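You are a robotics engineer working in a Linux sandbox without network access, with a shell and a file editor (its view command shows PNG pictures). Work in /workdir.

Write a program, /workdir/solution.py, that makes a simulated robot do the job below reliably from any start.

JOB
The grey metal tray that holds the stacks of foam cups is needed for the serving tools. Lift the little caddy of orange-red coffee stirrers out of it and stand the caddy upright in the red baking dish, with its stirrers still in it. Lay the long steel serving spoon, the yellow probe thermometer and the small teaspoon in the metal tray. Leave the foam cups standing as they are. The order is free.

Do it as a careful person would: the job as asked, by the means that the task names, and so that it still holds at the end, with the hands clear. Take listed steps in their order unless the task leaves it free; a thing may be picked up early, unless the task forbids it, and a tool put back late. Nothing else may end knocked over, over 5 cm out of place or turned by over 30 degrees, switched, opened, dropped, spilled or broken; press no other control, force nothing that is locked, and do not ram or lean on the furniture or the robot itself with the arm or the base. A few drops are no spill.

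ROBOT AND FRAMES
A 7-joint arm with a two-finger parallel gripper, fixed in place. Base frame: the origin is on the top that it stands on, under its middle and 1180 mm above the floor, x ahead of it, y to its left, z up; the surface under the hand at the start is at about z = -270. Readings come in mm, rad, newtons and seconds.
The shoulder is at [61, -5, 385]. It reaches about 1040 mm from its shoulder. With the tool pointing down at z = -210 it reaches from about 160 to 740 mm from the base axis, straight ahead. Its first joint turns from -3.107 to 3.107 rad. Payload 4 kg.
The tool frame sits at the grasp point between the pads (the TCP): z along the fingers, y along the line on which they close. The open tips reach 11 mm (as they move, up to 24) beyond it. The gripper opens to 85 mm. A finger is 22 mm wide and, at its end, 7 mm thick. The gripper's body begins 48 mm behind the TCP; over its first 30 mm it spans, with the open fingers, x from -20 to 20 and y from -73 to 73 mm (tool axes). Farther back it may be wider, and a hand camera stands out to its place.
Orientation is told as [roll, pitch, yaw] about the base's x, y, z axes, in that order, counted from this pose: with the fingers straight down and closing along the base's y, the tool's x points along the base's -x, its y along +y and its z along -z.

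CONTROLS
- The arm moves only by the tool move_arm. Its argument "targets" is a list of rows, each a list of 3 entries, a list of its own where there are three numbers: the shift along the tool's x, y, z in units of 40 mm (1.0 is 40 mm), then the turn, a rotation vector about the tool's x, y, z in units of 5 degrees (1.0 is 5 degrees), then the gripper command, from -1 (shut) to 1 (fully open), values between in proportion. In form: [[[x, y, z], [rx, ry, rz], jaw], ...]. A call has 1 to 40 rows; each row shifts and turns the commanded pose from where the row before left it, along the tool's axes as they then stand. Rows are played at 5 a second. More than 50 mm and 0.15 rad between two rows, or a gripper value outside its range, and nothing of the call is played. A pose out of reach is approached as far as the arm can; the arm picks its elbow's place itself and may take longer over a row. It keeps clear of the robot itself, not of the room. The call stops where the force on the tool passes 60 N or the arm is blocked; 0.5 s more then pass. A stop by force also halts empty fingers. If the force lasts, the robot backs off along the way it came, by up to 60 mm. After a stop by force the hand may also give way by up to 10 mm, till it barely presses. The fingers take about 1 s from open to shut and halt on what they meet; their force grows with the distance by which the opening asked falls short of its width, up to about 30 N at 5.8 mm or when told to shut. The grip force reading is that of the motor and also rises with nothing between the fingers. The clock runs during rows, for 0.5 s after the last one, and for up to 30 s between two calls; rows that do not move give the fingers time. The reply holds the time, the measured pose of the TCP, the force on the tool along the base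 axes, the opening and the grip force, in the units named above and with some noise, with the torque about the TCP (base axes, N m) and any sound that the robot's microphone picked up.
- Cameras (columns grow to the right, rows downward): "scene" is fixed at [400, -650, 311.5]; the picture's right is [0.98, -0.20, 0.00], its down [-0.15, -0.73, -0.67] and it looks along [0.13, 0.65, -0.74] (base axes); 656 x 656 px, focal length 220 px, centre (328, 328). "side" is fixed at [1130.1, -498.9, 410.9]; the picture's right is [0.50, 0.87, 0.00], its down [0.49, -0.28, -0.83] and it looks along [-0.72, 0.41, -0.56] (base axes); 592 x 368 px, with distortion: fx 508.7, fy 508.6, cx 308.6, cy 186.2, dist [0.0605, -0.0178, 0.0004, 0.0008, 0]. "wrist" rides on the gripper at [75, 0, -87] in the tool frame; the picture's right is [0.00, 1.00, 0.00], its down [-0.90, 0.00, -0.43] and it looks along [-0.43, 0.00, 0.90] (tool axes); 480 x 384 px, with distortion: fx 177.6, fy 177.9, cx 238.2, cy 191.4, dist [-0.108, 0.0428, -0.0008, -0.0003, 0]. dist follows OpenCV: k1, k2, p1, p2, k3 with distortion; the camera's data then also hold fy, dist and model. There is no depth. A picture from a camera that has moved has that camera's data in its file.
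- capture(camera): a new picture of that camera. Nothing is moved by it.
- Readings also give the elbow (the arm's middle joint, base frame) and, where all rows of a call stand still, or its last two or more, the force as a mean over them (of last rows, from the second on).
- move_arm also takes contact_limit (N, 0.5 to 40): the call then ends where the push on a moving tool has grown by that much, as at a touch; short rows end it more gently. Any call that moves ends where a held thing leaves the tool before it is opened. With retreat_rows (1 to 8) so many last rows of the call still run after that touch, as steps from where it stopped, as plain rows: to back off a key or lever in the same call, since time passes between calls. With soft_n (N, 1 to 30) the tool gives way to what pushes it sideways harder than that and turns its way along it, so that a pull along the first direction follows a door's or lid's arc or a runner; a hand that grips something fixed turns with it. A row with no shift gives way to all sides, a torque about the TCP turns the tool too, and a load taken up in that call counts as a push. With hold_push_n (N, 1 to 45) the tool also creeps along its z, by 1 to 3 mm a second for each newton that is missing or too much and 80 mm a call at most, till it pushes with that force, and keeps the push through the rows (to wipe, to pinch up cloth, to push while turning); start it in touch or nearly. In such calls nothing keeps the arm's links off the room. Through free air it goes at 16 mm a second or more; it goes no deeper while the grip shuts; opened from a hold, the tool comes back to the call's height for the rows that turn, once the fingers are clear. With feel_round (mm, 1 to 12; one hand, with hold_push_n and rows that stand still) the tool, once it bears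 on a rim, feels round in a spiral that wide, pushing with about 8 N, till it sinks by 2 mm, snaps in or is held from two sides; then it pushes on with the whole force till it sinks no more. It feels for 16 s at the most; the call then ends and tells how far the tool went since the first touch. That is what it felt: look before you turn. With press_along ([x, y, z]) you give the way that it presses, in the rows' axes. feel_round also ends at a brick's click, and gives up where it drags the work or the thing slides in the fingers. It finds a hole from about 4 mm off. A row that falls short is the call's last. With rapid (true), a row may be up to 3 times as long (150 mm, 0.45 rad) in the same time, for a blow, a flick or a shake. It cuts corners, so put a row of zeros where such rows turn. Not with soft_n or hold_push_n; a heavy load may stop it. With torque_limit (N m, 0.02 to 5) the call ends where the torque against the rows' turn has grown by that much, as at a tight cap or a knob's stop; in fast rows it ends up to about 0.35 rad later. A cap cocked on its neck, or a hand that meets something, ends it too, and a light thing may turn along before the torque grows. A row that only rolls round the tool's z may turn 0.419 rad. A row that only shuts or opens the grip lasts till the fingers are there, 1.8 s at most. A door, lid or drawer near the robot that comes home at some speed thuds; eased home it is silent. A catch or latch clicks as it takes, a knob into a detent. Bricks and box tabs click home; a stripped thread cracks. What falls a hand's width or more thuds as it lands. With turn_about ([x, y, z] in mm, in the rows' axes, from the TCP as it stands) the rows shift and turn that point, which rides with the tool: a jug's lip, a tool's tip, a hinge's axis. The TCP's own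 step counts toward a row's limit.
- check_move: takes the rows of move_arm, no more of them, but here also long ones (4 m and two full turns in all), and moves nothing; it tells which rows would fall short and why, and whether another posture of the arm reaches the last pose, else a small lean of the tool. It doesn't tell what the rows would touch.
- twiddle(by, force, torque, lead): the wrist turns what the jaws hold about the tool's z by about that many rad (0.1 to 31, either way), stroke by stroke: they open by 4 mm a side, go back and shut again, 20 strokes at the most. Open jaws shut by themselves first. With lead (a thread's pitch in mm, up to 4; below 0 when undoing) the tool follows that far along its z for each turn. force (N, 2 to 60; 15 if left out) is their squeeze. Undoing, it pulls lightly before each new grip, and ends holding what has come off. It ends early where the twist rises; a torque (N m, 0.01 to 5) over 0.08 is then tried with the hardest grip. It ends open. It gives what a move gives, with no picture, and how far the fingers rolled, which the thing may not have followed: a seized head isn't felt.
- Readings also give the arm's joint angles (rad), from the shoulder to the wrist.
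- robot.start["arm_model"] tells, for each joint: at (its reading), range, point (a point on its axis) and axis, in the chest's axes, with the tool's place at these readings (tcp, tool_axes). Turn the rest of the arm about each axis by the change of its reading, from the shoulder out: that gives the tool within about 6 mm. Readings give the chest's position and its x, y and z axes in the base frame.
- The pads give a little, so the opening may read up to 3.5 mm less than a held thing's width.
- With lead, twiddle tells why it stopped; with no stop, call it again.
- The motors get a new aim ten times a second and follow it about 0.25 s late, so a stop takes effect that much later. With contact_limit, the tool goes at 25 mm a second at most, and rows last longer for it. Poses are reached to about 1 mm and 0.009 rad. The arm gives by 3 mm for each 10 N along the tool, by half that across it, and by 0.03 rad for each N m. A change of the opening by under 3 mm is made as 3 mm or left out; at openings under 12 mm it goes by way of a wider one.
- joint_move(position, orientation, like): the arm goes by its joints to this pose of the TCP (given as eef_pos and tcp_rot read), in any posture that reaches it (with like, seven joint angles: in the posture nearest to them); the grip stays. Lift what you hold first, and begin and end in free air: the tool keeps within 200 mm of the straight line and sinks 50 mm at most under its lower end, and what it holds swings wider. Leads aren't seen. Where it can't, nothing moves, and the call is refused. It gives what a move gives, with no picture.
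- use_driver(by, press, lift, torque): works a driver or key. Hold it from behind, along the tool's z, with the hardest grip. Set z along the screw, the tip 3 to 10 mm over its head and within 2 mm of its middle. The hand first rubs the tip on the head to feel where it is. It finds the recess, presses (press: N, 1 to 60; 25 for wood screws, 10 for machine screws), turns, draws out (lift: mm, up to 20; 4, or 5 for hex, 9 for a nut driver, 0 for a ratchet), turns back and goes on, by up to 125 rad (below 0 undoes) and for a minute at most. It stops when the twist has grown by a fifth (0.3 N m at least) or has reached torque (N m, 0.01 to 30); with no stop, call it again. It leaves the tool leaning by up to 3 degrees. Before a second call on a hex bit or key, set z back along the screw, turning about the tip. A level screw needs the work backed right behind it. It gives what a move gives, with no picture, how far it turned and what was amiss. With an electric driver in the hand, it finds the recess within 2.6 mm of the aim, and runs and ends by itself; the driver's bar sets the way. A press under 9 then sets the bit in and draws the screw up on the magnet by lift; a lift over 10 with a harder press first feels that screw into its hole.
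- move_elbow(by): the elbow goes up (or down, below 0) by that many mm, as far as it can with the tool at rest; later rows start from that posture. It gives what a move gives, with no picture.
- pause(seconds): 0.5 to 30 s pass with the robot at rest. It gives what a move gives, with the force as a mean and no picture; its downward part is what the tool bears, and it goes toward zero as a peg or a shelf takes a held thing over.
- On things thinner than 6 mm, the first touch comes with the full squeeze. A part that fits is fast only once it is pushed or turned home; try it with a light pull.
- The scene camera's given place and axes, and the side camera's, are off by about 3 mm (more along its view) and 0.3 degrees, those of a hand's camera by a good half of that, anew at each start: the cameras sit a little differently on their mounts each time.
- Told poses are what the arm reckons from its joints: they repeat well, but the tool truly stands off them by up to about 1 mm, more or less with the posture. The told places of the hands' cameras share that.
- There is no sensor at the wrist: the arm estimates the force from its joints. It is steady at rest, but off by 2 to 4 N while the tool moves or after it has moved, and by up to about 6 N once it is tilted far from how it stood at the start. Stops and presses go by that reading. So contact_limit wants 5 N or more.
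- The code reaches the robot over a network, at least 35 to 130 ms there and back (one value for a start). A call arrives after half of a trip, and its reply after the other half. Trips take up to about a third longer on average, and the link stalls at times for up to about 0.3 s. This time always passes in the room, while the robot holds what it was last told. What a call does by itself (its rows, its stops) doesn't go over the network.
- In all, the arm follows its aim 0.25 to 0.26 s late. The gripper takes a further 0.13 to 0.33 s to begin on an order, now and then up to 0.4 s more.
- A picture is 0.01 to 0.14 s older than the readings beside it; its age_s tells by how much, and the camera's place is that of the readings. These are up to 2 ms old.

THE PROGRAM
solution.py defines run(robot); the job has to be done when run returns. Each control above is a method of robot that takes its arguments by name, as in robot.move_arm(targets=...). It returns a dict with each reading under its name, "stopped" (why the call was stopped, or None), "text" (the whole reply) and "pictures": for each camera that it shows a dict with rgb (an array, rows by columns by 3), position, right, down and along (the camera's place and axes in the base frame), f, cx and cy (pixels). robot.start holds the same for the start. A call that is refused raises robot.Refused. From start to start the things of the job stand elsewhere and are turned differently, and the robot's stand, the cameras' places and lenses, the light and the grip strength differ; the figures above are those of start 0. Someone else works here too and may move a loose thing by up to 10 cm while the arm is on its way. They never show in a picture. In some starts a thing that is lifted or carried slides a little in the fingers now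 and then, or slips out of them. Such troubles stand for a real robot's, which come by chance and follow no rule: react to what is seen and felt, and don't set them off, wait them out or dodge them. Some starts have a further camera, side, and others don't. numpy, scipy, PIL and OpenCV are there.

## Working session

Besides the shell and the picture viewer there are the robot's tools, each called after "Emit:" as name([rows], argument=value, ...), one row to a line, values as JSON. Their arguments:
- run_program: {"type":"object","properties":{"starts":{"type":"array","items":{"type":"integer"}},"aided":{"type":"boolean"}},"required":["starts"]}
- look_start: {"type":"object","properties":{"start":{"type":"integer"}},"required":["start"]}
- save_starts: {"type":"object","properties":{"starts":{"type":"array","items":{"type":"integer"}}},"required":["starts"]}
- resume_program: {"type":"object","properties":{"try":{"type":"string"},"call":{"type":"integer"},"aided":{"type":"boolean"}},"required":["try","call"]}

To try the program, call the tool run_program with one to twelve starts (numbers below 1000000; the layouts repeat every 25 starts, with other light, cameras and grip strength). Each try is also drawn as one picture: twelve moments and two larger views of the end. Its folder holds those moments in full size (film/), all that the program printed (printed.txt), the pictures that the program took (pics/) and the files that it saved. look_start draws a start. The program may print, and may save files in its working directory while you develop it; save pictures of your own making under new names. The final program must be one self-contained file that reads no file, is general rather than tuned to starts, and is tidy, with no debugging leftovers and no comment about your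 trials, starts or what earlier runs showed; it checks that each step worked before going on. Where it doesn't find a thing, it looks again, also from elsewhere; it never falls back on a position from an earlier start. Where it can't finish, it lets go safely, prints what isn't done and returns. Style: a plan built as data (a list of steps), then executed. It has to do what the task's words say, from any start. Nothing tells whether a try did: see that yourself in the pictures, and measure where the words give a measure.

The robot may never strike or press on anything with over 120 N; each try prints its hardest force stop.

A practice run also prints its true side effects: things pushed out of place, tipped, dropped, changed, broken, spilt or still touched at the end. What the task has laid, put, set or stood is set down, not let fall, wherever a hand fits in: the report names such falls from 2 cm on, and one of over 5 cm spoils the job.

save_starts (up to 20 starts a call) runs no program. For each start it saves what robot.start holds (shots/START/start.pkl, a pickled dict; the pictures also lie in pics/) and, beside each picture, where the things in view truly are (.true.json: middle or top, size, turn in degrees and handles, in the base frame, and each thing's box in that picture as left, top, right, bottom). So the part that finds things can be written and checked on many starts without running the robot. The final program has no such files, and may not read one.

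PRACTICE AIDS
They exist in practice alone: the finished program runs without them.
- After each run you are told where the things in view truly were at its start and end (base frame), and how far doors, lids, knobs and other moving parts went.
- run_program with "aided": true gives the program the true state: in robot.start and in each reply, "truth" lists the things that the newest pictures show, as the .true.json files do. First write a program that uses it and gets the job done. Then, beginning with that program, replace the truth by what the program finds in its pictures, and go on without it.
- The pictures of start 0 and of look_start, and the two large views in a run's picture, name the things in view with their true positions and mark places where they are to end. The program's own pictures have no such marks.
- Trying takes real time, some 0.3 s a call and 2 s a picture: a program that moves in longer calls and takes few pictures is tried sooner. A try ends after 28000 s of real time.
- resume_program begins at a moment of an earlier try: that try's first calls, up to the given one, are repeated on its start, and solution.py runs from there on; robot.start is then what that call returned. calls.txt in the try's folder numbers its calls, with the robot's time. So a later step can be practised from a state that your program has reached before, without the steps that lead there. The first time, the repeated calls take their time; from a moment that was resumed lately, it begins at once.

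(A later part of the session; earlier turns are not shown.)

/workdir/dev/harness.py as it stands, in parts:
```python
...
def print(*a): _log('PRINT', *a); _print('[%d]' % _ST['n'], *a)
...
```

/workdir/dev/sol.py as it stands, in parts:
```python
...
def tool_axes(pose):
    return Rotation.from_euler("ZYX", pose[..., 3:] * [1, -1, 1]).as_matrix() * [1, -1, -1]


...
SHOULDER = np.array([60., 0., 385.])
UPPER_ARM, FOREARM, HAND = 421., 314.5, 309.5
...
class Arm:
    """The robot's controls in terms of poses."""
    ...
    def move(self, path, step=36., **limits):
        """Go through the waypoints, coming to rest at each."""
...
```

Emit:
run_program(starts=[26,29,35,38,39,44,46,49,41,32], aided=true)

```text
start 26: the program ran to its end; ended at 283 s after 139 calls; force stops 0; side effects: none; picture: runs/008_start26/film.png
truly, at the start (base frame, mm): stirrer caddy middle [803.0, 4.0, 27.0], turned 91.0 degrees; dish top [492.0, 179.0, 5.0], turned -86.0 degrees; serving spoon middle [291.0, -78.0, 11.0], turned -116.0 degrees; galvanised cup tray top [843.0, -64.0, 3.0], turned 91.0 degrees; probe thermometer middle [827.0, 293.0, 10.0], turned 114.0 degrees; teaspoon middle [684.0, 269.0, 7.0], turned -80.0 degrees; dotted succulent pot middle [801.0, -330.0, 370.0], turned 103.0 degrees
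truly, at the end (base frame, mm): stirrer caddy middle [491.0, 180.0, 28.0], turned 94.0 degrees; dish top [492.0, 179.0, 5.0], turned -86.0 degrees; serving spoon middle [794.0, -92.0, 15.0], turned -17.0 degrees; galvanised cup tray top [843.0, -64.0, 3.0], turned 91.0 degrees; probe thermometer middle [796.0, -5.0, 14.0], turned 1.0 degrees; teaspoon middle [731.0, -111.0, 11.0], turned 142.0 degrees; coffee stirrer middle [499.0, 192.0, 43.0], turned 94.0 degrees; coffee stirrer middle [500.0, 180.0, 43.0], turned 94.0 degrees; coffee stirrer middle [498.0, 204.0, 43.0], turned 94.0 degrees; coffee stirrer middle [501.0, 168.0, 43.0], turned 94.0 degrees; coffee stirrer middle [501.0, 156.0, 43.0], turned 94.0 degrees; baking dish middle [492.0, 179.0, 29.0], turned -86.0 degrees
truly, parts that move: tea towel drawer slides from 0 (shut) to 400 (open) mm: 0 at the start, 0 to 0 on the way, 0 at the end; probe thermometer on button slides from 0 (shut) to 4 (open) mm: -0 at the start, -0 to -0 on the way, -0 at the end; spoon drawer slides from 0 (shut) to 400 (open) mm: 0 at the start, 0 to 0 on the way, 0 at the end
[71] probe thermometer: stopped in row 6: the held thing left the tool; the commanded pose is now the measured one
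[102] teaspoon: stopped in row 13: the held thing left the tool; the commanded pose is now the measured one
[115] teaspoon: stopped in row 12: the held thing left the tool; the commanded pose is now the measured one
[139] The job is done.
bad 18 calls 139 sim 283 cpu 59

start 29: the program ran to its end; ended at 196 s after 90 calls; force stops 0; side effects: none; picture: runs/008_start29/film.png
truly, at the start (base frame, mm): stirrer caddy middle [831.0, 40.0, 27.0], turned 90.0 degrees; dish top [497.0, -43.0, 5.0], turned -104.0 degrees; serving spoon middle [174.0, 242.0, 11.0], turned 63.0 degrees; galvanised cup tray top [870.0, -28.0, 3.0], turned 90.0 degrees; probe thermometer middle [824.0, 326.0, 10.0], turned 7.0 degrees; teaspoon middle [706.0, 182.0, 7.0], turned 155.0 degrees; dotted succulent pot middle [801.0, -330.0, 370.0], turned 103.0 degrees; baking dish middle [497.0, -43.0, 29.0], turned -104.0 degrees; wooden succulent box middle [18.0, -329.0, 359.0], turned 90.0 degrees
truly, at the end (base frame, mm): stirrer caddy middle [500.0, -43.0, 28.0], turned 76.0 degrees; dish top [497.0, -43.0, 5.0], turned -104.0 degrees; serving spoon middle [804.0, -26.0, 15.0], turned 140.0 degrees; galvanised cup tray top [870.0, -28.0, 3.0], turned 90.0 degrees; probe thermometer middle [851.0, 7.0, 14.0], turned -40.0 degrees; teaspoon middle [769.0, -97.0, 11.0], turned 172.0 degrees; coffee stirrer middle [508.0, -45.0, 43.0], turned 76.0 degrees; coffee stirrer middle [511.0, -33.0, 43.0], turned 76.0 degrees; coffee stirrer middle [505.0, -56.0, 43.0], turned 76.0 degrees; coffee stirrer middle [514.0, -21.0, 43.0], turned 76.0 degrees; coffee stirrer middle [503.0, -68.0, 43.0], turned 76.0 degrees; baking dish middle [497.0, -43.0, 29.0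], turned -104.0 degrees
truly, parts that move: tea towel drawer slides from 0 (shut) to 400 (open) mm: 0 at the start, 0 to 0 on the way, 0 at the end; serving spoon drawer slides from 0 (shut) to 400 (open) mm: 0 at the start, 0 to 0 on the way, 0 at the end; probe thermometer on button slides from 0 (shut) to 4 (open) mm: -0 at the start, -0 to -0 on the way, -0 at the end; spoon drawer slides from 0 (shut) to 400 (open) mm: 0 at the start, 0 to 0 on the way, 0 at the end
[90] The job is done.
bad 9 calls 90 sim 196 cpu 50

start 35: the program ran to its end; ended at 249 s after 116 calls; force stops 0; side effects: none; picture: runs/008_start35/film.png
truly, at the start (base frame, mm): stirrer caddy middle [560.0, 616.0, 27.0], turned 135.0 degrees; dish top [307.0, 256.0, 5.0], turned 104.0 degrees; serving spoon middle [-26.0, 334.0, 11.0], turned 23.0 degrees; galvanised cup tray top [635.0, 595.0, 3.0], turned 135.0 degrees; probe thermometer middle [422.0, 826.0, 10.0], turned -5.0 degrees; teaspoon middle [201.0, 635.0, 7.0], turned 159.0 degrees; dotted succulent pot middle [799.0, 333.0, 370.0], turned 148.0 degrees; baking dish middle [307.0, 256.0, 29.0], turned 104.0 degrees
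truly, at the end (base frame, mm): stirrer caddy middle [303.0, 253.0, 28.0], turned 104.0 degrees; dish top [307.0, 256.0, 5.0], turned 104.0 degrees; serving spoon middle [622.0, 541.0, 15.0], turned 49.0 degrees; galvanised cup tray top [635.0, 595.0, 3.0], turned 135.0 degrees; probe thermometer middle [560.0, 598.0, 14.0], turned 44.0 degrees; teaspoon middle [201.0, 635.0, 7.0], turned 159.0 degrees; coffee stirrer middle [316.0, 232.0, 43.0], turned 104.0 degrees; coffee stirrer middle [314.0, 243.0, 43.0], turned 104.0 degrees; coffee stirrer middle [311.0, 255.0, 43.0], turned 104.0 degrees; coffee stirrer middle [308.0, 267.0, 43.0], turned 104.0 degrees; coffee stirrer middle [305.0, 278.0, 43.0], turned 104.0 degrees; baking dish middle [307.0, 256.0, 29.0], turned 104.0 degrees
truly, parts that move: tea towel drawer slides from 0 (shut) to 400 (open) mm: 0 at the start, 0 to 0 on the way, 0 at the end; serving spoon drawer slides from 0 (shut) to 400 (open) mm: 0 at the start, 0 to 0 on the way, 0 at the end; probe thermometer on button slides from 0 (shut) to 4 (open) mm: -0 at the start, -0 to -0 on the way, -0 at the end; spoon drawer slides from 0 (shut) to 400 (open) mm: 0 at the start, 0 to 0 on the way, 0 at the end
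[43] serving spoon: stopped in row 7: the held thing left the tool; the commanded pose is now the measured one
[103] teaspoon: the arm fell short of a pose
[104] teaspoon: the arm fell short of a pose
[105] teaspoon: the arm fell short of a pose
[106] teaspoon: the arm fell short of a pose
[107] teaspoon: the arm fell short of a pose
[108] teaspoon: the arm fell short of a pose
[109] teaspoon: the arm fell short of a pose
[110] teaspoon: the arm fell short of a pose
[111] teaspoon: the arm fell short of a pose
[112] teaspoon: the arm fell short of a pose
[113] teaspoon: the arm fell short of a pose
[116] Not done: lay the teaspoon in the tray (the teaspoon is not in the metal tray)
bad 8 calls 116 sim 249 cpu 60

start 38: the program ran to its end; ended at 259 s after 115 calls; force stops 0; side effects: none; picture: runs/008_start38/film.png
truly, at the start (base frame, mm): stirrer caddy middle [250.0, -462.0, -243.0], turned -178.0 degrees; dish top [520.0, 1.0, -265.0], turned -4.0 degrees; serving spoon middle [304.0, 172.0, -259.0], turned -15.0 degrees; galvanised cup tray top [316.0, -421.0, -267.0], turned -178.0 degrees; probe thermometer middle [687.0, -415.0, -260.0], turned -113.0 degrees; teaspoon middle [686.0, -209.0, -263.0], turned 114.0 degrees; foam cup middle [310.0, -286.0, -24.0], turned -178.0 degrees; foam cup middle [394.0, -273.0, 42.0], turned -178.0 degrees; foam cup middle [310.0, -286.0, -40.0], turned -178.0 degrees; foam cup middle [394.0, -273.0, 25.0], turned -178.0 degrees; foam cup middle [394.0, -273.0, 9.0], turned -178.0 degrees; foam cup middle [310.0, -286.0, -57.0], turned -178.0 degrees; foam cup middle [394.0, -273.0, -8.0], turned -178.0 degrees; foam cup middle [310.0, -286.0, -73.0], turned -178.0 degrees; foam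 cup middle [394.0, -273.0, -24.0], turned -178.0 degrees; foam cup middle [394.0, -273.0, -41.0], turned -178.0 degrees
truly, at the end (base frame, mm): stirrer caddy middle [523.0, -1.0, -242.0], turned -155.0 degrees; dish top [520.0, 1.0, -265.0], turned -4.0 degrees; serving spoon middle [315.0, -474.0, -255.0], turned -69.0 degrees; galvanised cup tray top [316.0, -421.0, -267.0], turned -178.0 degrees; probe thermometer middle [252.0, -488.0, -256.0], turned -82.0 degrees; teaspoon middle [394.0, -457.0, -259.0], turned 90.0 degrees; foam cup middle [394.0, -273.0, 42.0], turned -178.0 degrees; foam cup middle [394.0, -273.0, 25.0], turned -178.0 degrees; foam cup middle [394.0, -273.0, 9.0], turned -178.0 degrees; foam cup middle [394.0, -273.0, -8.0], turned -178.0 degrees; foam cup middle [394.0, -273.0, -24.0], turned -178.0 degrees; foam cup middle [394.0, -273.0, -41.0], turned -178.0 degrees; foam cup middle [394.0, -273.0, -57.0], turned -178.0 degrees; coffee stirrer middle [508.0, 2.0, -227.0], turned -155.0 degrees; coffee stirrer middle [497.0, -3.0, -227.0], turned -155.0 degrees; coffee stirrer middle [519.0, 7.0, -227.0], turned -155.0 degrees
truly, parts that move: tea towel drawer slides from 0 (shut) to 400 (open) mm: 0 at the start, 0 to 0 on the way, 0 at the end; probe thermometer on button slides from 0 (shut) to 4 (open) mm: -0 at the start, -0 to -0 on the way, -0 at the end; spoon drawer slides from 0 (shut) to 400 (open) mm: 0 at the start, 0 to 0 on the way, 0 at the end
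[92] teaspoon: the teaspoon is no longer where it was
[115] The job is done.
bad 11 calls 115 sim 259 cpu 66

start 39: the program ran to its end; ended at 290 s after 134 calls; force stops 0; side effects: none; picture: runs/008_start39/film.png
truly, at the start (base frame, mm): stirrer caddy middle [317.0, -501.0, -243.0], turned -178.0 degrees; dish top [399.0, 18.0, -265.0], turned 9.0 degrees; serving spoon middle [301.0, 323.0, -259.0], turned -108.0 degrees; galvanised cup tray top [384.0, -460.0, -267.0], turned -178.0 degrees; probe thermometer middle [622.0, -242.0, -260.0], turned 92.0 degrees; teaspoon middle [695.0, -271.0, -263.0], turned 73.0 degrees; foam cup middle [379.0, -325.0, -24.0], turned -178.0 degrees; foam cup middle [463.0, -312.0, 42.0], turned -178.0 degrees; foam cup middle [379.0, -325.0, -40.0], turned -178.0 degrees; foam cup middle [463.0, -312.0, 25.0], turned -178.0 degrees; foam cup middle [463.0, -312.0, 9.0], turned -178.0 degrees; foam cup middle [379.0, -325.0, -57.0], turned -178.0 degrees; foam cup middle [463.0, -312.0, -8.0], turned -178.0 degrees; foam cup middle [379.0, -325.0, -73.0], turned -178.0 degrees; foam cup middle [463.0, -312.0, -24.0], turned -178.0 degrees; foam cup middle [463.0, -312.0, -41.0], turned -178.0 degrees
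truly, at the end (base frame, mm): stirrer caddy middle [402.0, 16.0, -242.0], turned -156.0 degrees; dish top [399.0, 18.0, -265.0], turned 9.0 degrees; serving spoon middle [461.0, -505.0, -255.0], turned 105.0 degrees; galvanised cup tray top [384.0, -460.0, -267.0], turned -178.0 degrees; probe thermometer middle [622.0, -242.0, -260.0], turned 92.0 degrees; teaspoon middle [695.0, -271.0, -263.0], turned 73.0 degrees; coffee stirrer middle [388.0, 19.0, -227.0], turned -156.0 degrees; coffee stirrer middle [399.0, 23.0, -227.0], turned -156.0 degrees; coffee stirrer middle [377.0, 14.0, -227.0], turned -156.0 degrees; coffee stirrer middle [410.0, 28.0, -227.0], turned -156.0 degrees; foam cup middle [463.0, -312.0, 42.0], turned -178.0 degrees; coffee stirrer middle [420.0, 33.0, -227.0], turned -156.0 degrees; foam cup middle [463.0, -312.0, 25.0], turned -178.0 degrees; foam cup middle [463.0, -312.0, 9.0], turned -178.0 degrees; foam cup middle [463.0, -312.0, -8.0], turned -178.0 degrees; baking dish middle [399.0, 18.0, -241.0], turned 9.0 degrees
truly, parts that move: probe thermometer on button slides from 0 (shut) to 4 (open) mm: -0 at the start, -0 to -0 on the way, -0 at the end; tea towel drawer slides from 0 (shut) to 400 (open) mm: 0 at the start, 0 to 0 on the way, 0 at the end; serving spoon drawer slides from 0 (shut) to 400 (open) mm: 0 at the start, 0 to 0 on the way, 0 at the end
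[33] stirrer caddy: the arm fell short of a pose
[82] probe thermometer: the arm fell short of a pose
[86] probe thermometer: the arm fell short of a pose
[90] probe thermometer: the arm fell short of a pose
[94] probe thermometer: the arm fell short of a pose
[98] probe thermometer: the arm fell short of a pose
[102] probe thermometer: the arm fell short of a pose
[106] probe thermometer: the arm fell short of a pose
[110] probe thermometer: the arm fell short of a pose
[114] probe thermometer: the arm fell short of a pose
[118] probe thermometer: the arm fell short of a pose
[121] teaspoon: the arm fell short of a pose
[122] teaspoon: the arm fell short of a pose
[123] teaspoon: the arm fell short of a pose
[124] teaspoon: the arm fell short of a pose
[125] teaspoon: the arm fell short of a pose
[126] teaspoon: the arm fell short of a pose
[127] teaspoon: the arm fell short of a pose
[128] teaspoon: the arm fell short of a pose
[129] teaspoon: the arm fell short of a pose
[130] teaspoon: the arm fell short of a pose
[131] teaspoon: the arm fell short of a pose
[134] Not done: lay the thermometer in the tray (the probe thermometer is not in the metal tray)
Not done: lay the teaspoon in the tray (the teaspoon is not in the metal tray)
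bad 7 calls 134 sim 290 cpu 95

start 44: the program ran to its end; ended at 267 s after 125 calls; force stops 0; side effects: none; picture: runs/008_start44/film.png
truly, at the start (base frame, mm): stirrer caddy middle [243.0, -297.0, -243.0], turned 174.0 degrees; dish top [384.0, 110.0, -265.0], turned -175.0 degrees; serving spoon middle [358.0, 393.0, -259.0], turned 67.0 degrees; galvanised cup tray top [315.0, -266.0, -267.0], turned 174.0 degrees; probe thermometer middle [583.0, -225.0, -260.0], turned 81.0 degrees; teaspoon middle [650.0, -255.0, -263.0], turned -91.0 degrees; foam cup middle [414.0, -131.0, 42.0], turned 174.0 degrees; foam cup middle [414.0, -131.0, 25.0], turned 174.0 degrees; foam cup middle [414.0, -131.0, 9.0], turned 174.0 degrees; foam cup middle [414.0, -131.0, -8.0], turned 174.0 degrees; foam cup middle [414.0, -131.0, -24.0], turned 174.0 degrees; foam cup middle [414.0, -131.0, -41.0], turned 174.0 degrees; foam cup middle [329.0, -132.0, -24.0], turned 174.0 degrees; foam cup middle [414.0, -131.0, -57.0], turned 174.0 degrees; foam cup middle [329.0, -132.0, -40.0], turned 174.0 degrees; foam cup middle [329.0, -132.0, -57.0], turned 174.0 degrees
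truly, at the end (base frame, mm): stirrer caddy middle [380.0, 111.0, -242.0], turned -175.0 degrees; dish top [384.0, 110.0, -265.0], turned -175.0 degrees; serving spoon middle [305.0, -316.0, -255.0], turned -79.0 degrees; galvanised cup tray top [315.0, -266.0, -267.0], turned 174.0 degrees; probe thermometer middle [375.0, -333.0, -256.0], turned 95.0 degrees; teaspoon middle [254.0, -352.0, -259.0], turned -93.0 degrees; foam cup middle [414.0, -131.0, 42.0], turned 174.0 degrees; foam cup middle [414.0, -131.0, 25.0], turned 174.0 degrees; foam cup middle [414.0, -131.0, 9.0], turned 174.0 degrees; foam cup middle [414.0, -131.0, -8.0], turned 174.0 degrees; foam cup middle [329.0, -132.0, -24.0], turned 174.0 degrees; foam cup middle [414.0, -131.0, -24.0], turned 174.0 degrees; foam cup middle [329.0, -132.0, -40.0], turned 174.0 degrees; foam cup middle [414.0, -131.0, -41.0], turned 174.0 degrees; foam cup middle [329.0, -132.0, -57.0], turned 174.0 degrees; foam cup middle [414.0, -131.0, -57.0], turned 174.0 degrees
truly, parts that move: serving spoon drawer slides from 0 (shut) to 400 (open) mm: 0 at the start, 0 to 0 on the way, 0 at the end; tea towel drawer slides from 0 (shut) to 400 (open) mm: 0 at the start, 0 to 0 on the way, 0 at the end; probe thermometer on button slides from 0 (shut) to 4 (open) mm: -0 at the start, -0 to -0 on the way, -0 at the end; spoon drawer slides from 0 (shut) to 400 (open) mm: 0 at the start, 0 to 0 on the way, 0 at the end
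[51] serving spoon: stopped in row 5: the held thing left the tool; the commanded pose is now the measured one
[101] teaspoon: stopped in row 8: the held thing left the tool; the commanded pose is now the measured one
[125] The job is done.
bad 14 calls 125 sim 267 cpu 71

start 46: the program ran to its end; ended at 207 s after 90 calls; force stops 0; side effects: none; picture: runs/008_start46/film.png
truly, at the start (base frame, mm): stirrer caddy middle [560.0, 616.0, 27.0], turned 135.0 degrees; dish top [123.0, 451.0, 5.0], turned 22.0 degrees; serving spoon middle [309.0, 121.0, 11.0], turned 61.0 degrees; galvanised cup tray top [635.0, 595.0, 3.0], turned 135.0 degrees; probe thermometer middle [237.0, 652.0, 10.0], turned -39.0 degrees; teaspoon middle [458.0, 704.0, 7.0], turned -164.0 degrees; dotted succulent pot middle [799.0, 333.0, 370.0], turned 148.0 degrees; wooden succulent box middle [245.0, -221.0, 359.0], turned 135.0 degrees
truly, at the end (base frame, mm): stirrer caddy middle [125.0, 451.0, 28.0], turned 172.0 degrees; dish top [123.0, 451.0, 5.0], turned 22.0 degrees; serving spoon middle [588.0, 554.0, 15.0], turned -175.0 degrees; galvanised cup tray top [635.0, 595.0, 3.0], turned 135.0 degrees; probe thermometer middle [635.0, 492.0, 14.0], turned -153.0 degrees; teaspoon middle [592.0, 640.0, 11.0], turned -138.0 degrees; coffee stirrer middle [114.0, 461.0, 43.0], turned 172.0 degrees; coffee stirrer middle [126.0, 460.0, 43.0], turned 172.0 degrees; coffee stirrer middle [102.0, 463.0, 43.0], turned 172.0 degrees; coffee stirrer middle [138.0, 458.0, 43.0], turned 172.0 degrees; coffee stirrer middle [150.0, 457.0, 43.0], turned 172.0 degrees; baking dish middle [123.0, 451.0, 29.0], turned 22.0 degrees
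truly, parts that move: probe thermometer on button slides from 0 (shut) to 4 (open) mm: -0 at the start, -0 to -0 on the way, -0 at the end; tea towel drawer slides from 0 (shut) to 400 (open) mm: 0 at the start, 0 to 0 on the way, 0 at the end; spoon drawer slides from 0 (shut) to 400 (open) mm: 0 at the start, 0 to 0 on the way, 0 at the end
[90] The job is done.
bad 9 calls 90 sim 207 cpu 49

start 49: the program ran to its end; ended at 227 s after 99 calls; force stops 0; side effects: none; picture: runs/008_start49/film.png
truly, at the start (base frame, mm): stirrer caddy middle [253.0, -413.0, -243.0], turned -179.0 degrees; dish top [294.0, 4.0, -265.0], turned 165.0 degrees; serving spoon middle [629.0, 341.0, -259.0], turned -73.0 degrees; galvanised cup tray top [321.0, -374.0, -267.0], turned -179.0 degrees; probe thermometer middle [606.0, -339.0, -260.0], turned 127.0 degrees; teaspoon middle [587.0, -100.0, -263.0], turned 170.0 degrees; foam cup middle [403.0, -228.0, 42.0], turned -179.0 degrees; foam cup middle [403.0, -228.0, 25.0], turned -179.0 degrees; foam cup middle [403.0, -228.0, 9.0], turned -179.0 degrees; foam cup middle [403.0, -228.0, -8.0], turned -179.0 degrees; foam cup middle [403.0, -228.0, -24.0], turned -179.0 degrees; foam cup middle [403.0, -228.0, -41.0], turned -179.0 degrees; foam cup middle [403.0, -228.0, -57.0], turned -179.0 degrees; foam cup middle [403.0, -228.0, -73.0], turned -179.0 degrees; foam cup middle [403.0, -228.0, -90.0], turned -179.0 degrees; foam cup middle [403.0, -228.0, -106.0], turned -179.0 degrees
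truly, at the end (base frame, mm): stirrer caddy middle [294.0, 5.0, -242.0], turned -150.0 degrees; dish top [294.0, 4.0, -265.0], turned 165.0 degrees; serving spoon middle [321.0, -427.0, -255.0], turned -71.0 degrees; galvanised cup tray top [321.0, -374.0, -267.0], turned -179.0 degrees; probe thermometer middle [392.0, -415.0, -256.0], turned 103.0 degrees; teaspoon middle [257.0, -479.0, -259.0], turned 87.0 degrees; foam cup middle [403.0, -228.0, 42.0], turned -179.0 degrees; foam cup middle [403.0, -228.0, 25.0], turned -179.0 degrees; foam cup middle [403.0, -228.0, 9.0], turned -179.0 degrees; foam cup middle [403.0, -228.0, -8.0], turned -179.0 degrees; foam cup middle [319.0, -239.0, -24.0], turned -179.0 degrees; coffee stirrer middle [310.0, 24.0, -227.0], turned -150.0 degrees; foam cup middle [403.0, -228.0, -24.0], turned -179.0 degrees; coffee stirrer middle [301.0, 18.0, -227.0], turned -150.0 degrees; coffee stirrer middle [290.0, 12.0, -227.0], turned -150.0 degrees; coffee stirrer middle [280.0, 6.0, -227.0], turned -150.0 degrees
truly, parts that move: tea towel drawer slides from 0 (shut) to 400 (open) mm: 0 at the start, 0 to 0 on the way, 0 at the end; serving spoon drawer slides from 0 (shut) to 400 (open) mm: 0 at the start, 0 to 0 on the way, 0 at the end; probe thermometer on button slides from 0 (shut) to 4 (open) mm: -0 at the start, -0 to -0 on the way, -0 at the end; spoon drawer slides from 0 (shut) to 400 (open) mm: 0 at the start, 0 to 0 on the way, 0 at the end
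[99] The job is done.
bad 10 calls 99 sim 227 cpu 62

start 41: the program ran to its end; ended at 203 s after 97 calls; force stops 0; side effects: none; picture: runs/008_start41/film.png
truly, at the start (base frame, mm): stirrer caddy middle [546.0, 6.0, -243.0], turned 45.0 degrees; dish top [368.0, 269.0, -265.0], turned 45.0 degrees; serving spoon middle [261.0, 433.0, -259.0], turned 71.0 degrees; galvanised cup tray top [525.0, -69.0, -267.0], turned 45.0 degrees; probe thermometer middle [741.0, 146.0, -260.0], turned -102.0 degrees; teaspoon middle [544.0, 175.0, -263.0], turned -41.0 degrees; baking dish middle [368.0, 269.0, -241.0], turned 45.0 degrees; coffee stirrer middle [569.0, 17.0, -228.0], turned 45.0 degrees; coffee stirrer middle [560.0, 8.0, -228.0], turned 45.0 degrees; coffee stirrer middle [552.0, 0.0, -228.0], turned 45.0 degrees
truly, at the end (base frame, mm): stirrer caddy middle [367.0, 269.0, -242.0], turned 60.0 degrees; dish top [368.0, 269.0, -265.0], turned 45.0 degrees; serving spoon middle [442.0, -78.0, -255.0], turned -33.0 degrees; galvanised cup tray top [525.0, -69.0, -267.0], turned 45.0 degrees; probe thermometer middle [535.0, 9.0, -256.0], turned 135.0 degrees; teaspoon middle [436.0, -5.0, -259.0], turned -46.0 degrees; coffee stirrer middle [369.0, 255.0, -227.0], turned 60.0 degrees; coffee stirrer middle [375.0, 265.0, -227.0], turned 60.0 degrees; coffee stirrer middle [363.0, 244.0, -227.0], turned 60.0 degrees; coffee stirrer middle [381.0, 276.0, -227.0], turned 60.0 degrees; coffee stirrer middle [387.0, 286.0, -227.0], turned 60.0 degrees; baking dish middle [368.0, 269.0, -241.0], turned 45.0 degrees
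truly, parts that move: probe thermometer on button slides from 0 (shut) to 4 (open) mm: -0 at the start, -0 to -0 on the way, -0 at the end
[97] The job is done.
bad 8 calls 97 sim 203 cpu 58

start 32: the program ran to its end; ended at 214 s after 100 calls; force stops 0; side effects: none; picture: runs/008_start32/film.png
truly, at the start (base frame, mm): stirrer caddy middle [390.0, -281.0, -243.0], turned 0.0 degrees; dish top [437.0, 46.0, -265.0], turned 179.0 degrees; serving spoon middle [474.0, 230.0, -259.0], turned -158.0 degrees; galvanised cup tray top [322.0, -320.0, -267.0], turned 0.0 degrees; probe thermometer middle [619.0, -355.0, -260.0], turned 30.0 degrees; teaspoon middle [674.0, -190.0, -263.0], turned 174.0 degrees; baking dish middle [437.0, 46.0, -241.0], turned 179.0 degrees
truly, at the end (base frame, mm): stirrer caddy middle [437.0, 45.0, -242.0], turned 30.0 degrees; dish top [437.0, 46.0, -265.0], turned 179.0 degrees; serving spoon middle [329.0, -272.0, -255.0], turned 108.0 degrees; galvanised cup tray top [322.0, -320.0, -267.0], turned 0.0 degrees; probe thermometer middle [257.0, -284.0, -256.0], turned -78.0 degrees; teaspoon middle [401.0, -296.0, -259.0], turned 89.0 degrees; coffee stirrer middle [431.0, 32.0, -227.0], turned 30.0 degrees; coffee stirrer middle [442.0, 38.0, -227.0], turned 30.0 degrees; coffee stirrer middle [421.0, 26.0, -227.0], turned 30.0 degrees; coffee stirrer middle [452.0, 44.0, -227.0], turned 30.0 degrees; coffee stirrer middle [462.0, 50.0, -227.0], turned 30.0 degrees; baking dish middle [437.0, 46.0, -241.0], turned 179.0 degrees
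truly, parts that move: tea towel drawer slides from 0 (shut) to 400 (open) mm: 0 at the start, 0 to 0 on the way, 0 at the end; probe thermometer on button slides from 0 (shut) to 4 (open) mm: -0 at the start, -0 to -0 on the way, -0 at the end; spoon drawer slides from 0 (shut) to 400 (open) mm: 0 at the start, 0 to 0 on the way, 0 at the end
[24] stirrer caddy: the arm fell short of a pose
[100] The job is done.
bad 12 calls 100 sim 213 cpu 56
```

```bash
cd /workdir/runs; L(){ awk -v a=$2 -v b=$3 '{n=substr($1,2)+0} n>=a && n<=b' 008_start$1/log.txt | sed 's/ F ([^)]*)//; s/; the commanded.*//; s/the force on the tool changed by as much as was asked/TOUCH/' | cut -c1-170; echo; }; L 35 98 104; L 39 31 34; L 39 77 83; L 39 119 122; L 32 22 25; L 26 69 75; L 26 101 106;  L 35 42 48; L 44 50 55
```

```text
[98 220s] move 7  (510 536 182)(0.88 0.15 0.01) w 52.1 q (0.6 1.2 -1.0 0.9 -2.2 -1.2 2.7)  
[99 220s] update probe thermometer 1 ok True score 0.87 err (0.4 0.2 0.3) tz (14.0, 0) 0.9s 
[100 224s] move 11  (175 590 193)(1.05 -0.00 -0.00) w 52.1 q (1.0 1.1 -1.0 1.2 -2.3 -1.3 2.3)  
[101 224s] update teaspoon 1 ok True score 0.61 err (1.7 0.8 0.1) tz (7.0, 0) 0.7s 
[102 227s] move 3  (176 590 193)(1.05 -0.00 -0.00) w 30.0 q (1.0 1.1 -1.0 1.2 -2.3 -1.3 2.3)  
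[103 230s] move 17  (189 613 124)(1.95 0.05 -0.00) w 30.0 q (0.9 1.5 -1.5 1.2 -1.7 -1.5 3.1)  
[103 230s] PRINT teaspoon: the arm fell short of a pose
[104 232s] move 4  (200 602 147)(1.94 0.03 0.00) w 30.0 q (0.9 1.5 -1.7 1.2 -1.6 -1.7 3.1)  
[104 232s] PRINT teaspoon: the arm fell short of a pose

[31 85s] move 3  (319 -503 -230)(-1.52 -0.11 -0.00) w 69.9 q (-1.2 1.7 -0.2 0.8 0.3 0.7 -0.5)  
[31 85s] pick_up stirrer caddy (0 1 39)(1.57 -0.10 0.00)
[32 98s] move 40  (397 -1 23)(-1.17 -0.10 -0.00) w 69.9 q (-0.2 0.9 -0.1 2.2 -0.0 0.1 -1.1)  
[33 101s] move 12  (405 17 -158)(-1.16 -0.10 -0.00) w 69.9 q (-0.1 1.4 -0.1 1.9 0.0 -0.1 -1.1)  
[33 101s] PRINT stirrer caddy: the arm fell short of a pose
[34 114s] move 40  (321 -503 8)(-1.53 -0.10 -0.00) w 69.9 q (-1.2 1.2 -0.3 1.2 0.3 0.8 -0.6)  

[77 218s] move 7  (418 -480 -77)(-0.61 0.00 0.00) w 24.8 q (-0.5 1.6 1.1 1.2 1.8 -1.1 -2.1)  
[78 218s] update serving spoon 1 ok True score 0.41 err (-59.7 -36.7 165.8) tz (-255.0, 17) 0.9s BAD
[79 223s] move 14  (596 -200 -78)(-1.01 -0.01 0.00) w 24.8 q (0.1 1.6 1.1 1.3 1.7 -1.1 -3.0)  
[80 223s] update probe thermometer 1 ok True score 0.77 err (-3.4 -2.7 -0.1) tz (-260.0, 0) 0.7s 
[81 225s] move 3  (596 -200 -78)(-1.01 -0.01 0.00) w 61.6 q (0.1 1.6 1.1 1.3 1.7 -1.1 -3.0)  
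[82 227s] move 6  (598 -200 -85)(-1.04 -0.01 -0.00) w 61.6 q (0.1 1.6 1.1 1.3 1.7 -1.1 -3.1)  
[82 227s] PRINT probe thermometer: the arm fell short of a pose
[83 228s] move 2  (597 -201 -78)(-1.01 -0.00 0.00) w 61.6 q (0.1 1.6 1.1 1.3 1.7 -1.1 -3.0)  

[119 272s] move 2  (596 -200 -77)(-1.01 -0.00 0.00) w 61.6 q (0.2 1.6 1.2 1.3 1.6 -1.2 -3.0)  
[120 272s] update probe thermometer 1 ok True score 0.75 err (-3.4 -2.4 -0.2) tz (-260.0, 0) 0.7s 
[121 274s] move 4  (613 -206 -76)(-1.01 -0.01 0.00) w 61.6 q (0.1 1.6 1.2 1.2 1.6 -1.2 -3.1)  
[121 274s] PRINT teaspoon: the arm fell short of a pose
[122 275s] move 3  (614 -206 -77)(-1.01 -0.00 0.00) w 61.6 q (0.2 1.7 1.3 1.2 1.6 -1.3 -3.1)  
[122 275s] PRINT teaspoon: the arm fell short of a pose

[22 34s] move 10  (426 650 174)(1.05 0.15 -0.00) w 85.2 q (1.1 1.2 0.2 0.6 -0.2 1.2 0.1)  
[23 34s] settle_level True level -274.1 score 0.66 err (-0.8 0.6 -0.0)
[23 34s] find_counter offset 155 yaw 0.0
[23 34s] search metal tray 12 ok True score 0.25 err (2.4 -1.2 -0.3) tz (-267.0, 0) 3.8s 
[23 34s] search stirrer caddy 12 ok False score 0.21 err (2.3 -3.4 -1.0) tz (-243.0, 0) 7.2s BAD
[23 34s] search wooden spoon 12 ok True score 0.65 err None tz None 4.2s 
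[23 34s] search probe thermometer 12 ok False score 0.24 err (0.9 0.4 -1.0) tz (-260.0, 0) 6.6s BAD
[23 34s] search serving spoon 12 ok True score 0.55 err (-472.5 -458.2 -115.6) tz (-259.0, 0) 5.5s BAD
[23 34s] search teaspoon 12 ok True score 0.42 err (-119.0 610.8 91.1) tz (-263.0, 0) 6.9s BAD
[24 70s] move 29  (338 -290 -86)(0.20 0.00 0.01) w 85.2 q (-0.8 1.2 -0.0 1.9 0.3 0.0 0.7)  
[24 70s] PRINT stirrer caddy: the arm fell short of a pose
[25 71s] move 2  (340 -291 -81)(0.19 -0.01 -0.00) w 85.2 q (-0.8 1.2 -0.0 1.9 0.3 0.0 0.7)  

[69 156s] move 3  (745 328 27)(1.21 0.30 -0.00) w 62.4 q (0.3 1.4 -0.4 0.6 0.2 0.9 0.8)  
[70 158s] move 3  (745 328 27)(1.21 0.30 0.00) w 38.1 q (0.3 1.4 -0.4 0.6 0.2 0.9 0.9)  
[70 158s] pick_up probe thermometer (43 0 27)(0.00 0.30 0.00)
[71 160s] move 20  (757 283 62)(1.05 0.30 0.00) w 0.0 q (0.2 1.3 -0.3 0.8 0.1 0.9 0.7) stopped in row 6: the held thing left the tool
[71 160s] PRINT probe thermometer: stopped in row 6: the held thing left the tool
[72 162s] move 3  (757 283 62)(1.05 0.30 0.00) w 51.8 q (0.2 1.3 -0.3 0.7 0.1 0.9 0.7)  
[73 164s] move 4  (757 283 74)(1.05 0.30 0.00) w 51.8 q (0.2 1.3 -0.3 0.8 0.1 0.9 0.7)  
[74 165s] move 4  (757 284 118)(1.05 0.30 0.00) w 51.8 q (0.2 1.2 -0.3 0.7 0.1 1.0 0.7)  
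[75 167s] move 5  (705 202 194)(0.95 0.01 0.00) w 51.8 q (0.2 1.1 -0.2 0.7 0.2 1.3 0.6)  

[101 214s] move 3  (681 263 27)(1.71 0.30 -0.00) w 6.4 q (0.1 1.3 -0.6 0.9 0.3 0.9 1.3)  
[101 214s] pick_up teaspoon (6 -0 28)(3.14 0.30 0.00)
[102 219s] move 35  (697 168 80)(1.02 0.30 0.00) w 0.0 q (-0.0 1.1 -0.4 1.3 0.2 0.6 0.8) stopped in row 13: the held thing left the tool
[102 219s] PRINT teaspoon: stopped in row 13: the held thing left the tool
[103 220s] move 3  (697 168 80)(1.02 0.30 0.00) w 19.8 q (-0.0 1.1 -0.4 1.3 0.2 0.6 0.8)  
[104 222s] move 4  (697 167 92)(1.02 0.30 0.00) w 19.8 q (-0.0 1.1 -0.4 1.3 0.2 0.6 0.8)  
[105 223s] move 3  (697 167 118)(1.02 0.30 0.00) w 19.8 q (-0.0 1.0 -0.4 1.3 0.1 0.7 0.8)  
[106 225s] move 4  (666 132 193)(0.87 0.00 0.00) w 19.8 q (0.1 0.9 -0.2 1.1 0.2 1.1 0.5)  

[42 106s] move 3  (-18 334 27)(0.40 0.30 0.00) w 9.7 q (1.9 0.9 -0.2 2.2 -1.6 -0.5 -0.0)  
[42 106s] pick_up serving spoon (9 0 28)(0.00 0.30 0.00)
[43 110s] move 40  (20 353 99)(0.41 0.30 0.00) w 0.0 q (1.7 0.7 -0.3 2.2 -1.9 -0.5 0.4) stopped in row 7: the held thing left the tool
[43 110s] PRINT serving spoon: stopped in row 7: the held thing left the tool
[44 111s] move 3  (20 353 99)(0.41 0.30 0.00) w 24.8 q (1.7 0.7 -0.3 2.2 -1.9 -0.5 0.4)  
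[45 113s] move 4  (19 352 112)(0.41 0.30 0.00) w 24.8 q (1.7 0.7 -0.3 2.2 -2.0 -0.6 0.5)  
[46 114s] move 4  (20 352 145)(0.41 0.30 0.00) w 24.8 q (1.6 0.6 -0.4 2.2 -2.1 -0.6 0.6)  
[47 120s] move 20  (66 289 182)(2.31 0.15 0.01) w 24.8 q (0.6 0.7 -1.2 2.4 -2.1 -0.6 2.8)  
[48 120s] update serving spoon 1 ok True score 0.56 err (2.5 -1.9 -0.7) tz (11.0, 17) 0.6s 

[50 123s] move 3  (363 404 -245)(1.27 0.01 -0.01) w 9.5 q (0.9 1.6 -0.0 1.3 0.1 0.3 0.3)  
[50 123s] pick_up serving spoon (15 0 26)(0.00 -0.00 0.00)
[51 128s] move 40  (363 404 -163)(1.27 -0.00 -0.00) w 0.0 q (0.9 1.4 -0.0 1.4 0.1 0.3 0.3) stopped in row 5: the held thing left the tool
[51 128s] PRINT serving spoon: stopped in row 5: the held thing left the tool
[52 129s] move 3  (363 404 -163)(1.27 -0.00 -0.00) w 24.8 q (0.9 1.4 -0.0 1.4 0.1 0.3 0.3)  
[53 130s] move 4  (362 405 -151)(1.27 -0.00 -0.00) w 24.8 q (0.9 1.4 -0.0 1.5 0.1 0.3 0.3)  
[54 132s] move 4  (363 404 -117)(1.27 -0.00 -0.00) w 24.8 q (0.9 1.3 -0.0 1.5 0.1 0.3 0.3)  
[55 134s] move 4  (340 341 -78)(1.22 -0.00 0.00) w 24.8 q (0.9 1.2 -0.0 1.8 0.1 0.2 0.3)  
```

```bash
cd /workdir/runs; python3 - <<'E'
import re,glob
for f in sorted(glob.glob('00[78]_start*/log.txt')):
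    rows=[]
    for l in open(f):
        m=re.match(r'\[(\d+) .*move (\d+) .*?(\([^)]*\)\([^)]*\)).* q \(([^)]*)\)',l)
        if m: rows.append((m[1],m[2],m[3],[float(x) for x in m[4].split()]))
    print(f[:11],'max q3 %.1f q5 %.1f q7 %.1f'%tuple(max(abs(r[3][k]) for r in rows) for k in (2,4,6)))
    if '35' in f or '39' in f or '44' in f:
        last=None
        for r in rows:
            if int(r[0])>30 and int(r[0])<80 and (last is None or max(abs(a-b) for a,b in zip(r[3],last))>0.35): print('   ',*r);last=r[3]
E
```

```text
007_start0/ max q3 0.8 q5 0.7 q7 2.6
008_start26 max q3 0.6 q5 0.7 q7 2.5
008_start29 max q3 0.8 q5 1.1 q7 2.4
008_start32 max q3 1.0 q5 2.1 q7 2.9
008_start35 max q3 2.1 q5 2.3 q7 3.1
    31 6 (305 254 135)(0.24 0.30 -0.00) [1.3, 0.6, 0.4, 2.4, -0.0, -0.0, -0.7]
    32 4 (258 245 195)(0.20 -0.00 0.00) [1.0, 0.4, 0.1, 2.2, -0.1, 0.5, -0.6]
    34 21 (49 300 184)(2.71 0.15 0.00) [0.9, 0.5, -0.7, 2.3, 0.5, 0.4, 0.7]
    37 20 (-18 338 68)(0.40 0.30 -0.00) [1.9, 0.8, -0.2, 2.2, -1.9, -0.4, 0.3]
    47 20 (66 289 182)(2.31 0.15 0.01) [0.6, 0.7, -1.2, 2.4, -2.1, -0.6, 2.8]
    50 20 (-37 324 65)(0.42 0.30 0.00) [1.6, 1.1, -0.8, 2.2, -1.6, -1.0, 0.0]
    56 40 (616 537 98)(0.47 0.30 0.00) [0.6, 1.4, -0.9, 0.7, -2.0, -1.1, 2.4]
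    60 11 (564 525 283)(0.81 0.14 -0.00) [0.6, 1.2, -1.1, 0.5, -2.1, -1.6, 2.9]
    62 11 (626 545 80)(0.46 0.30 0.00) [0.6, 1.4, -1.0, 0.6, -2.0, -1.1, 2.4]
    72 9 (376 722 174)(1.16 0.30 -0.00) [0.9, 1.3, -1.1, 0.6, -2.0, -1.2, 2.8]
    75 7 (450 868 71)(1.18 1.00 0.01) [1.0, 1.6, -0.8, 0.5, -1.5, -0.2, 2.2]
    78 22 (403 778 25)(1.19 1.00 0.01) [0.7, 1.7, -1.0, 1.1, -0.4, -0.5, 1.4]
008_start38 max q3 0.7 q5 1.0 q7 2.0
008_start39 max q3 1.5 q5 2.2 q7 3.1
    31 3 (319 -503 -230)(-1.52 -0.11 -0.00) [-1.2, 1.7, -0.2, 0.8, 0.3, 0.7, -0.5]
    32 40 (397 -1 23)(-1.17 -0.10 -0.00) [-0.2, 0.9, -0.1, 2.2, -0.0, 0.1, -1.1]
    33 12 (405 17 -158)(-1.16 -0.10 -0.00) [-0.1, 1.4, -0.1, 1.9, 0.0, -0.1, -1.1]
    34 40 (321 -503 8)(-1.53 -0.10 -0.00) [-1.2, 1.2, -0.3, 1.2, 0.3, 0.8, -0.6]
    35 11 (320 -502 -204)(-1.53 -0.10 -0.00) [-1.2, 1.6, -0.2, 0.9, 0.3, 0.7, -0.6]
    40 4 (312 -448 -79)(-1.39 0.00 0.00) [-1.1, 1.2, -0.1, 1.5, 0.3, 0.4, -0.6]
    43 4 (321 -504 -161)(-1.54 -0.10 0.00) [-1.2, 1.5, -0.2, 1.0, 0.3, 0.7, -0.6]
    48 40 (396 -2 27)(-1.16 -0.10 0.00) [-0.2, 0.9, -0.1, 2.2, 0.0, 0.1, -1.1]
    49 12 (404 17 -154)(-1.15 -0.10 0.00) [-0.1, 1.4, -0.1, 1.9, 0.1, -0.1, -1.2]
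    58 18 (283 273 -80)(1.23 0.00 -0.00) [1.0, 1.2, 0.1, 2.1, 0.6, -0.2, -0.3]
    64 14 (296 315 -246)(1.31 0.10 0.00) [1.0, 1.6, 0.2, 1.7, 0.6, -0.4, -0.3]
    68 40 (606 -225 -49)(1.31 0.10 -0.01) [-0.2, 1.3, 0.6, 1.2, 2.2, -0.9, -0.8]
    69 40 (455 -495 -172)(-1.32 0.10 -0.00) [-0.5, 1.7, 0.9, 1.0, 1.8, -0.9, -3.0]
    77 7 (418 -480 -77)(-0.61 0.00 0.00) [-0.5, 1.6, 1.1, 1.2, 1.8, -1.1, -2.1]
    79 14 (596 -200 -78)(-1.01 -0.01 0.00) [0.1, 1.6, 1.1, 1.3, 1.7, -1.1, -3.0]
008_start41 max q3 0.5 q5 0.8 q7 2.4
008_start44 max q3 0.5 q5 0.9 q7 2.5
    31 7 (379 112 -147)(0.09 -0.10 -0.00) [0.3, 1.4, -0.0, 1.9, -0.1, -0.0, -0.1]
    39 4 (327 109 -82)(0.04 -0.00 0.01) [0.3, 1.2, -0.1, 2.3, -0.1, -0.4, -0.2]
    41 9 (306 392 -83)(0.02 -0.00 -0.00) [1.1, 1.2, 0.1, 1.7, -0.5, 0.3, -0.5]
    44 11 (364 406 -210)(1.17 -0.00 0.00) [0.9, 1.5, -0.0, 1.3, 0.0, 0.3, 0.2]
    55 4 (340 341 -78)(1.22 -0.00 0.00) [0.9, 1.2, -0.0, 1.8, 0.1, 0.2, 0.3]
    58 5 (361 399 -205)(1.24 -0.00 -0.01) [0.9, 1.5, -0.0, 1.4, 0.1, 0.3, 0.2]
    64 40 (562 -223 -146)(0.59 -0.01 -0.00) [-0.5, 1.4, -0.2, 1.3, 0.4, 0.5, 0.7]
    65 29 (308 -329 -193)(-1.36 -0.00 0.00) [-0.9, 1.5, -0.0, 1.7, -0.3, -0.0, -0.1]
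    72 5 (273 -273 -77)(-0.91 -0.00 -0.00) [-0.9, 1.2, -0.0, 2.1, -0.1, -0.1, 0.1]
    74 12 (555 -181 -76)(-1.01 0.00 0.00) [-0.3, 1.2, 0.1, 1.5, -0.3, 0.4, -0.4]
    77 7 (591 -177 -196)(-1.72 -0.00 0.00) [-0.2, 1.6, 0.3, 1.1, -0.6, 0.5, -1.0]
008_start46 max q3 0.9 q5 0.9 q7 2.6
008_start49 max q3 1.0 q5 1.0 q7 2.7
```

```bash
cd /workdir/dev; cat > x1.py <<'E'

def planar(pose):
    axes = tool_axes(pose); along = axes[:, 2]
    way = pose[:3] - HAND * along - SHOULDER; span = np.linalg.norm(way); way = way / span
    normal = np.cross(way, along); normal /= np.linalg.norm(normal)
    a = np.arccos((UPPER_ARM**2 + span**2 - FOREARM**2) / (2 * UPPER_ARM * span))
    upper = way * np.cos(a) + np.cross(way, normal) * np.sin(a)
    fore = (way * span - upper * UPPER_ARM) / FOREARM
    q1, q2, q3 = Rotation.from_matrix(np.column_stack([np.cross(normal, upper), normal, upper])).as_euler("ZYZ")
    ang = lambda u, v: np.arctan2(np.cross(u, v) @ normal, u @ v)
    q7 = np.arctan2(axes[:, 0] @ normal, -axes[:, 1] @ normal)
    return np.array([q1, q2, -q3, ang(upper, fore), 0, ang(fore, along), q7])

def run(robot):
    arm = Arm(robot)
    def show(tag, pose):
        r = arm.reading
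        print(tag, 't', r['t'], 'miss', np.round(arm.pose - pose, 2).tolist(), np.round(r['joint angles'], 2).tolist(), r['stopped'] or '')
    def hop(pose):
        pose = np.array(pose, float); q = planar(pose)
        rpy = Rotation.from_matrix(tool_axes(pose) * [-1, -1, 1] * [1, -1, -1] * [1, 1, 1]).as_euler('xyz')
        rpy = Rotation.from_matrix(tool_axes(pose) @ np.diag([-1., 1, -1])).as_euler('xyz')
        try: arm.reading = robot.joint_move(position=pose[:3].tolist(), orientation=rpy.tolist(), like=q.tolist())
        except robot.Refused as e: print('REFUSED', e); return
        show('hop want ' + str(np.round(q, 2).tolist()), pose)
    def lin(pose):
        pose = np.array(pose, float); arm.move([pose]); show('lin', pose)
    lin([516, -73, 200, -0.1, 0, 0])
    lin([450, 200, 200, 0.4, 0, 0])
    hop([450, 200, 200, 0.4, 0, 0]); print(arm.reading['text'][:60], '...', arm.reading['text'][-200:])
    hop([450, 280, 130, 0.8, 0, 0])
    lin([400, 300, -60, 0.8, 0, 0])
    hop([400, 300, -60, 1.3, 0.15, 0])
    hop([400, 300, -60, 2.0, 0.3, 0])
    lin([400, 300, -130, 2.0, 0.3, 0])
    lin([400, 300, -60, 2.0, 0.3, 0])
    hop([400, 300, -60, 2.0, 0.3, 0])
    hop([500, 300, -60, 2.0, 0.3, 0])
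    hop([600, 100, -60, 2.0, 0.3, 0])
    hop([600, 100, -60, -1.0, 0., 0])
    hop([600, 100, -60, 0.0, 0., 0])
    hop([330, 100, -60, 0.0, 0., 0])
    lin([330, 100, -60, 0.0, 0., 0])
E
(cat sol.py x1.py) > ../solution.py
```

```text
(no output)
```

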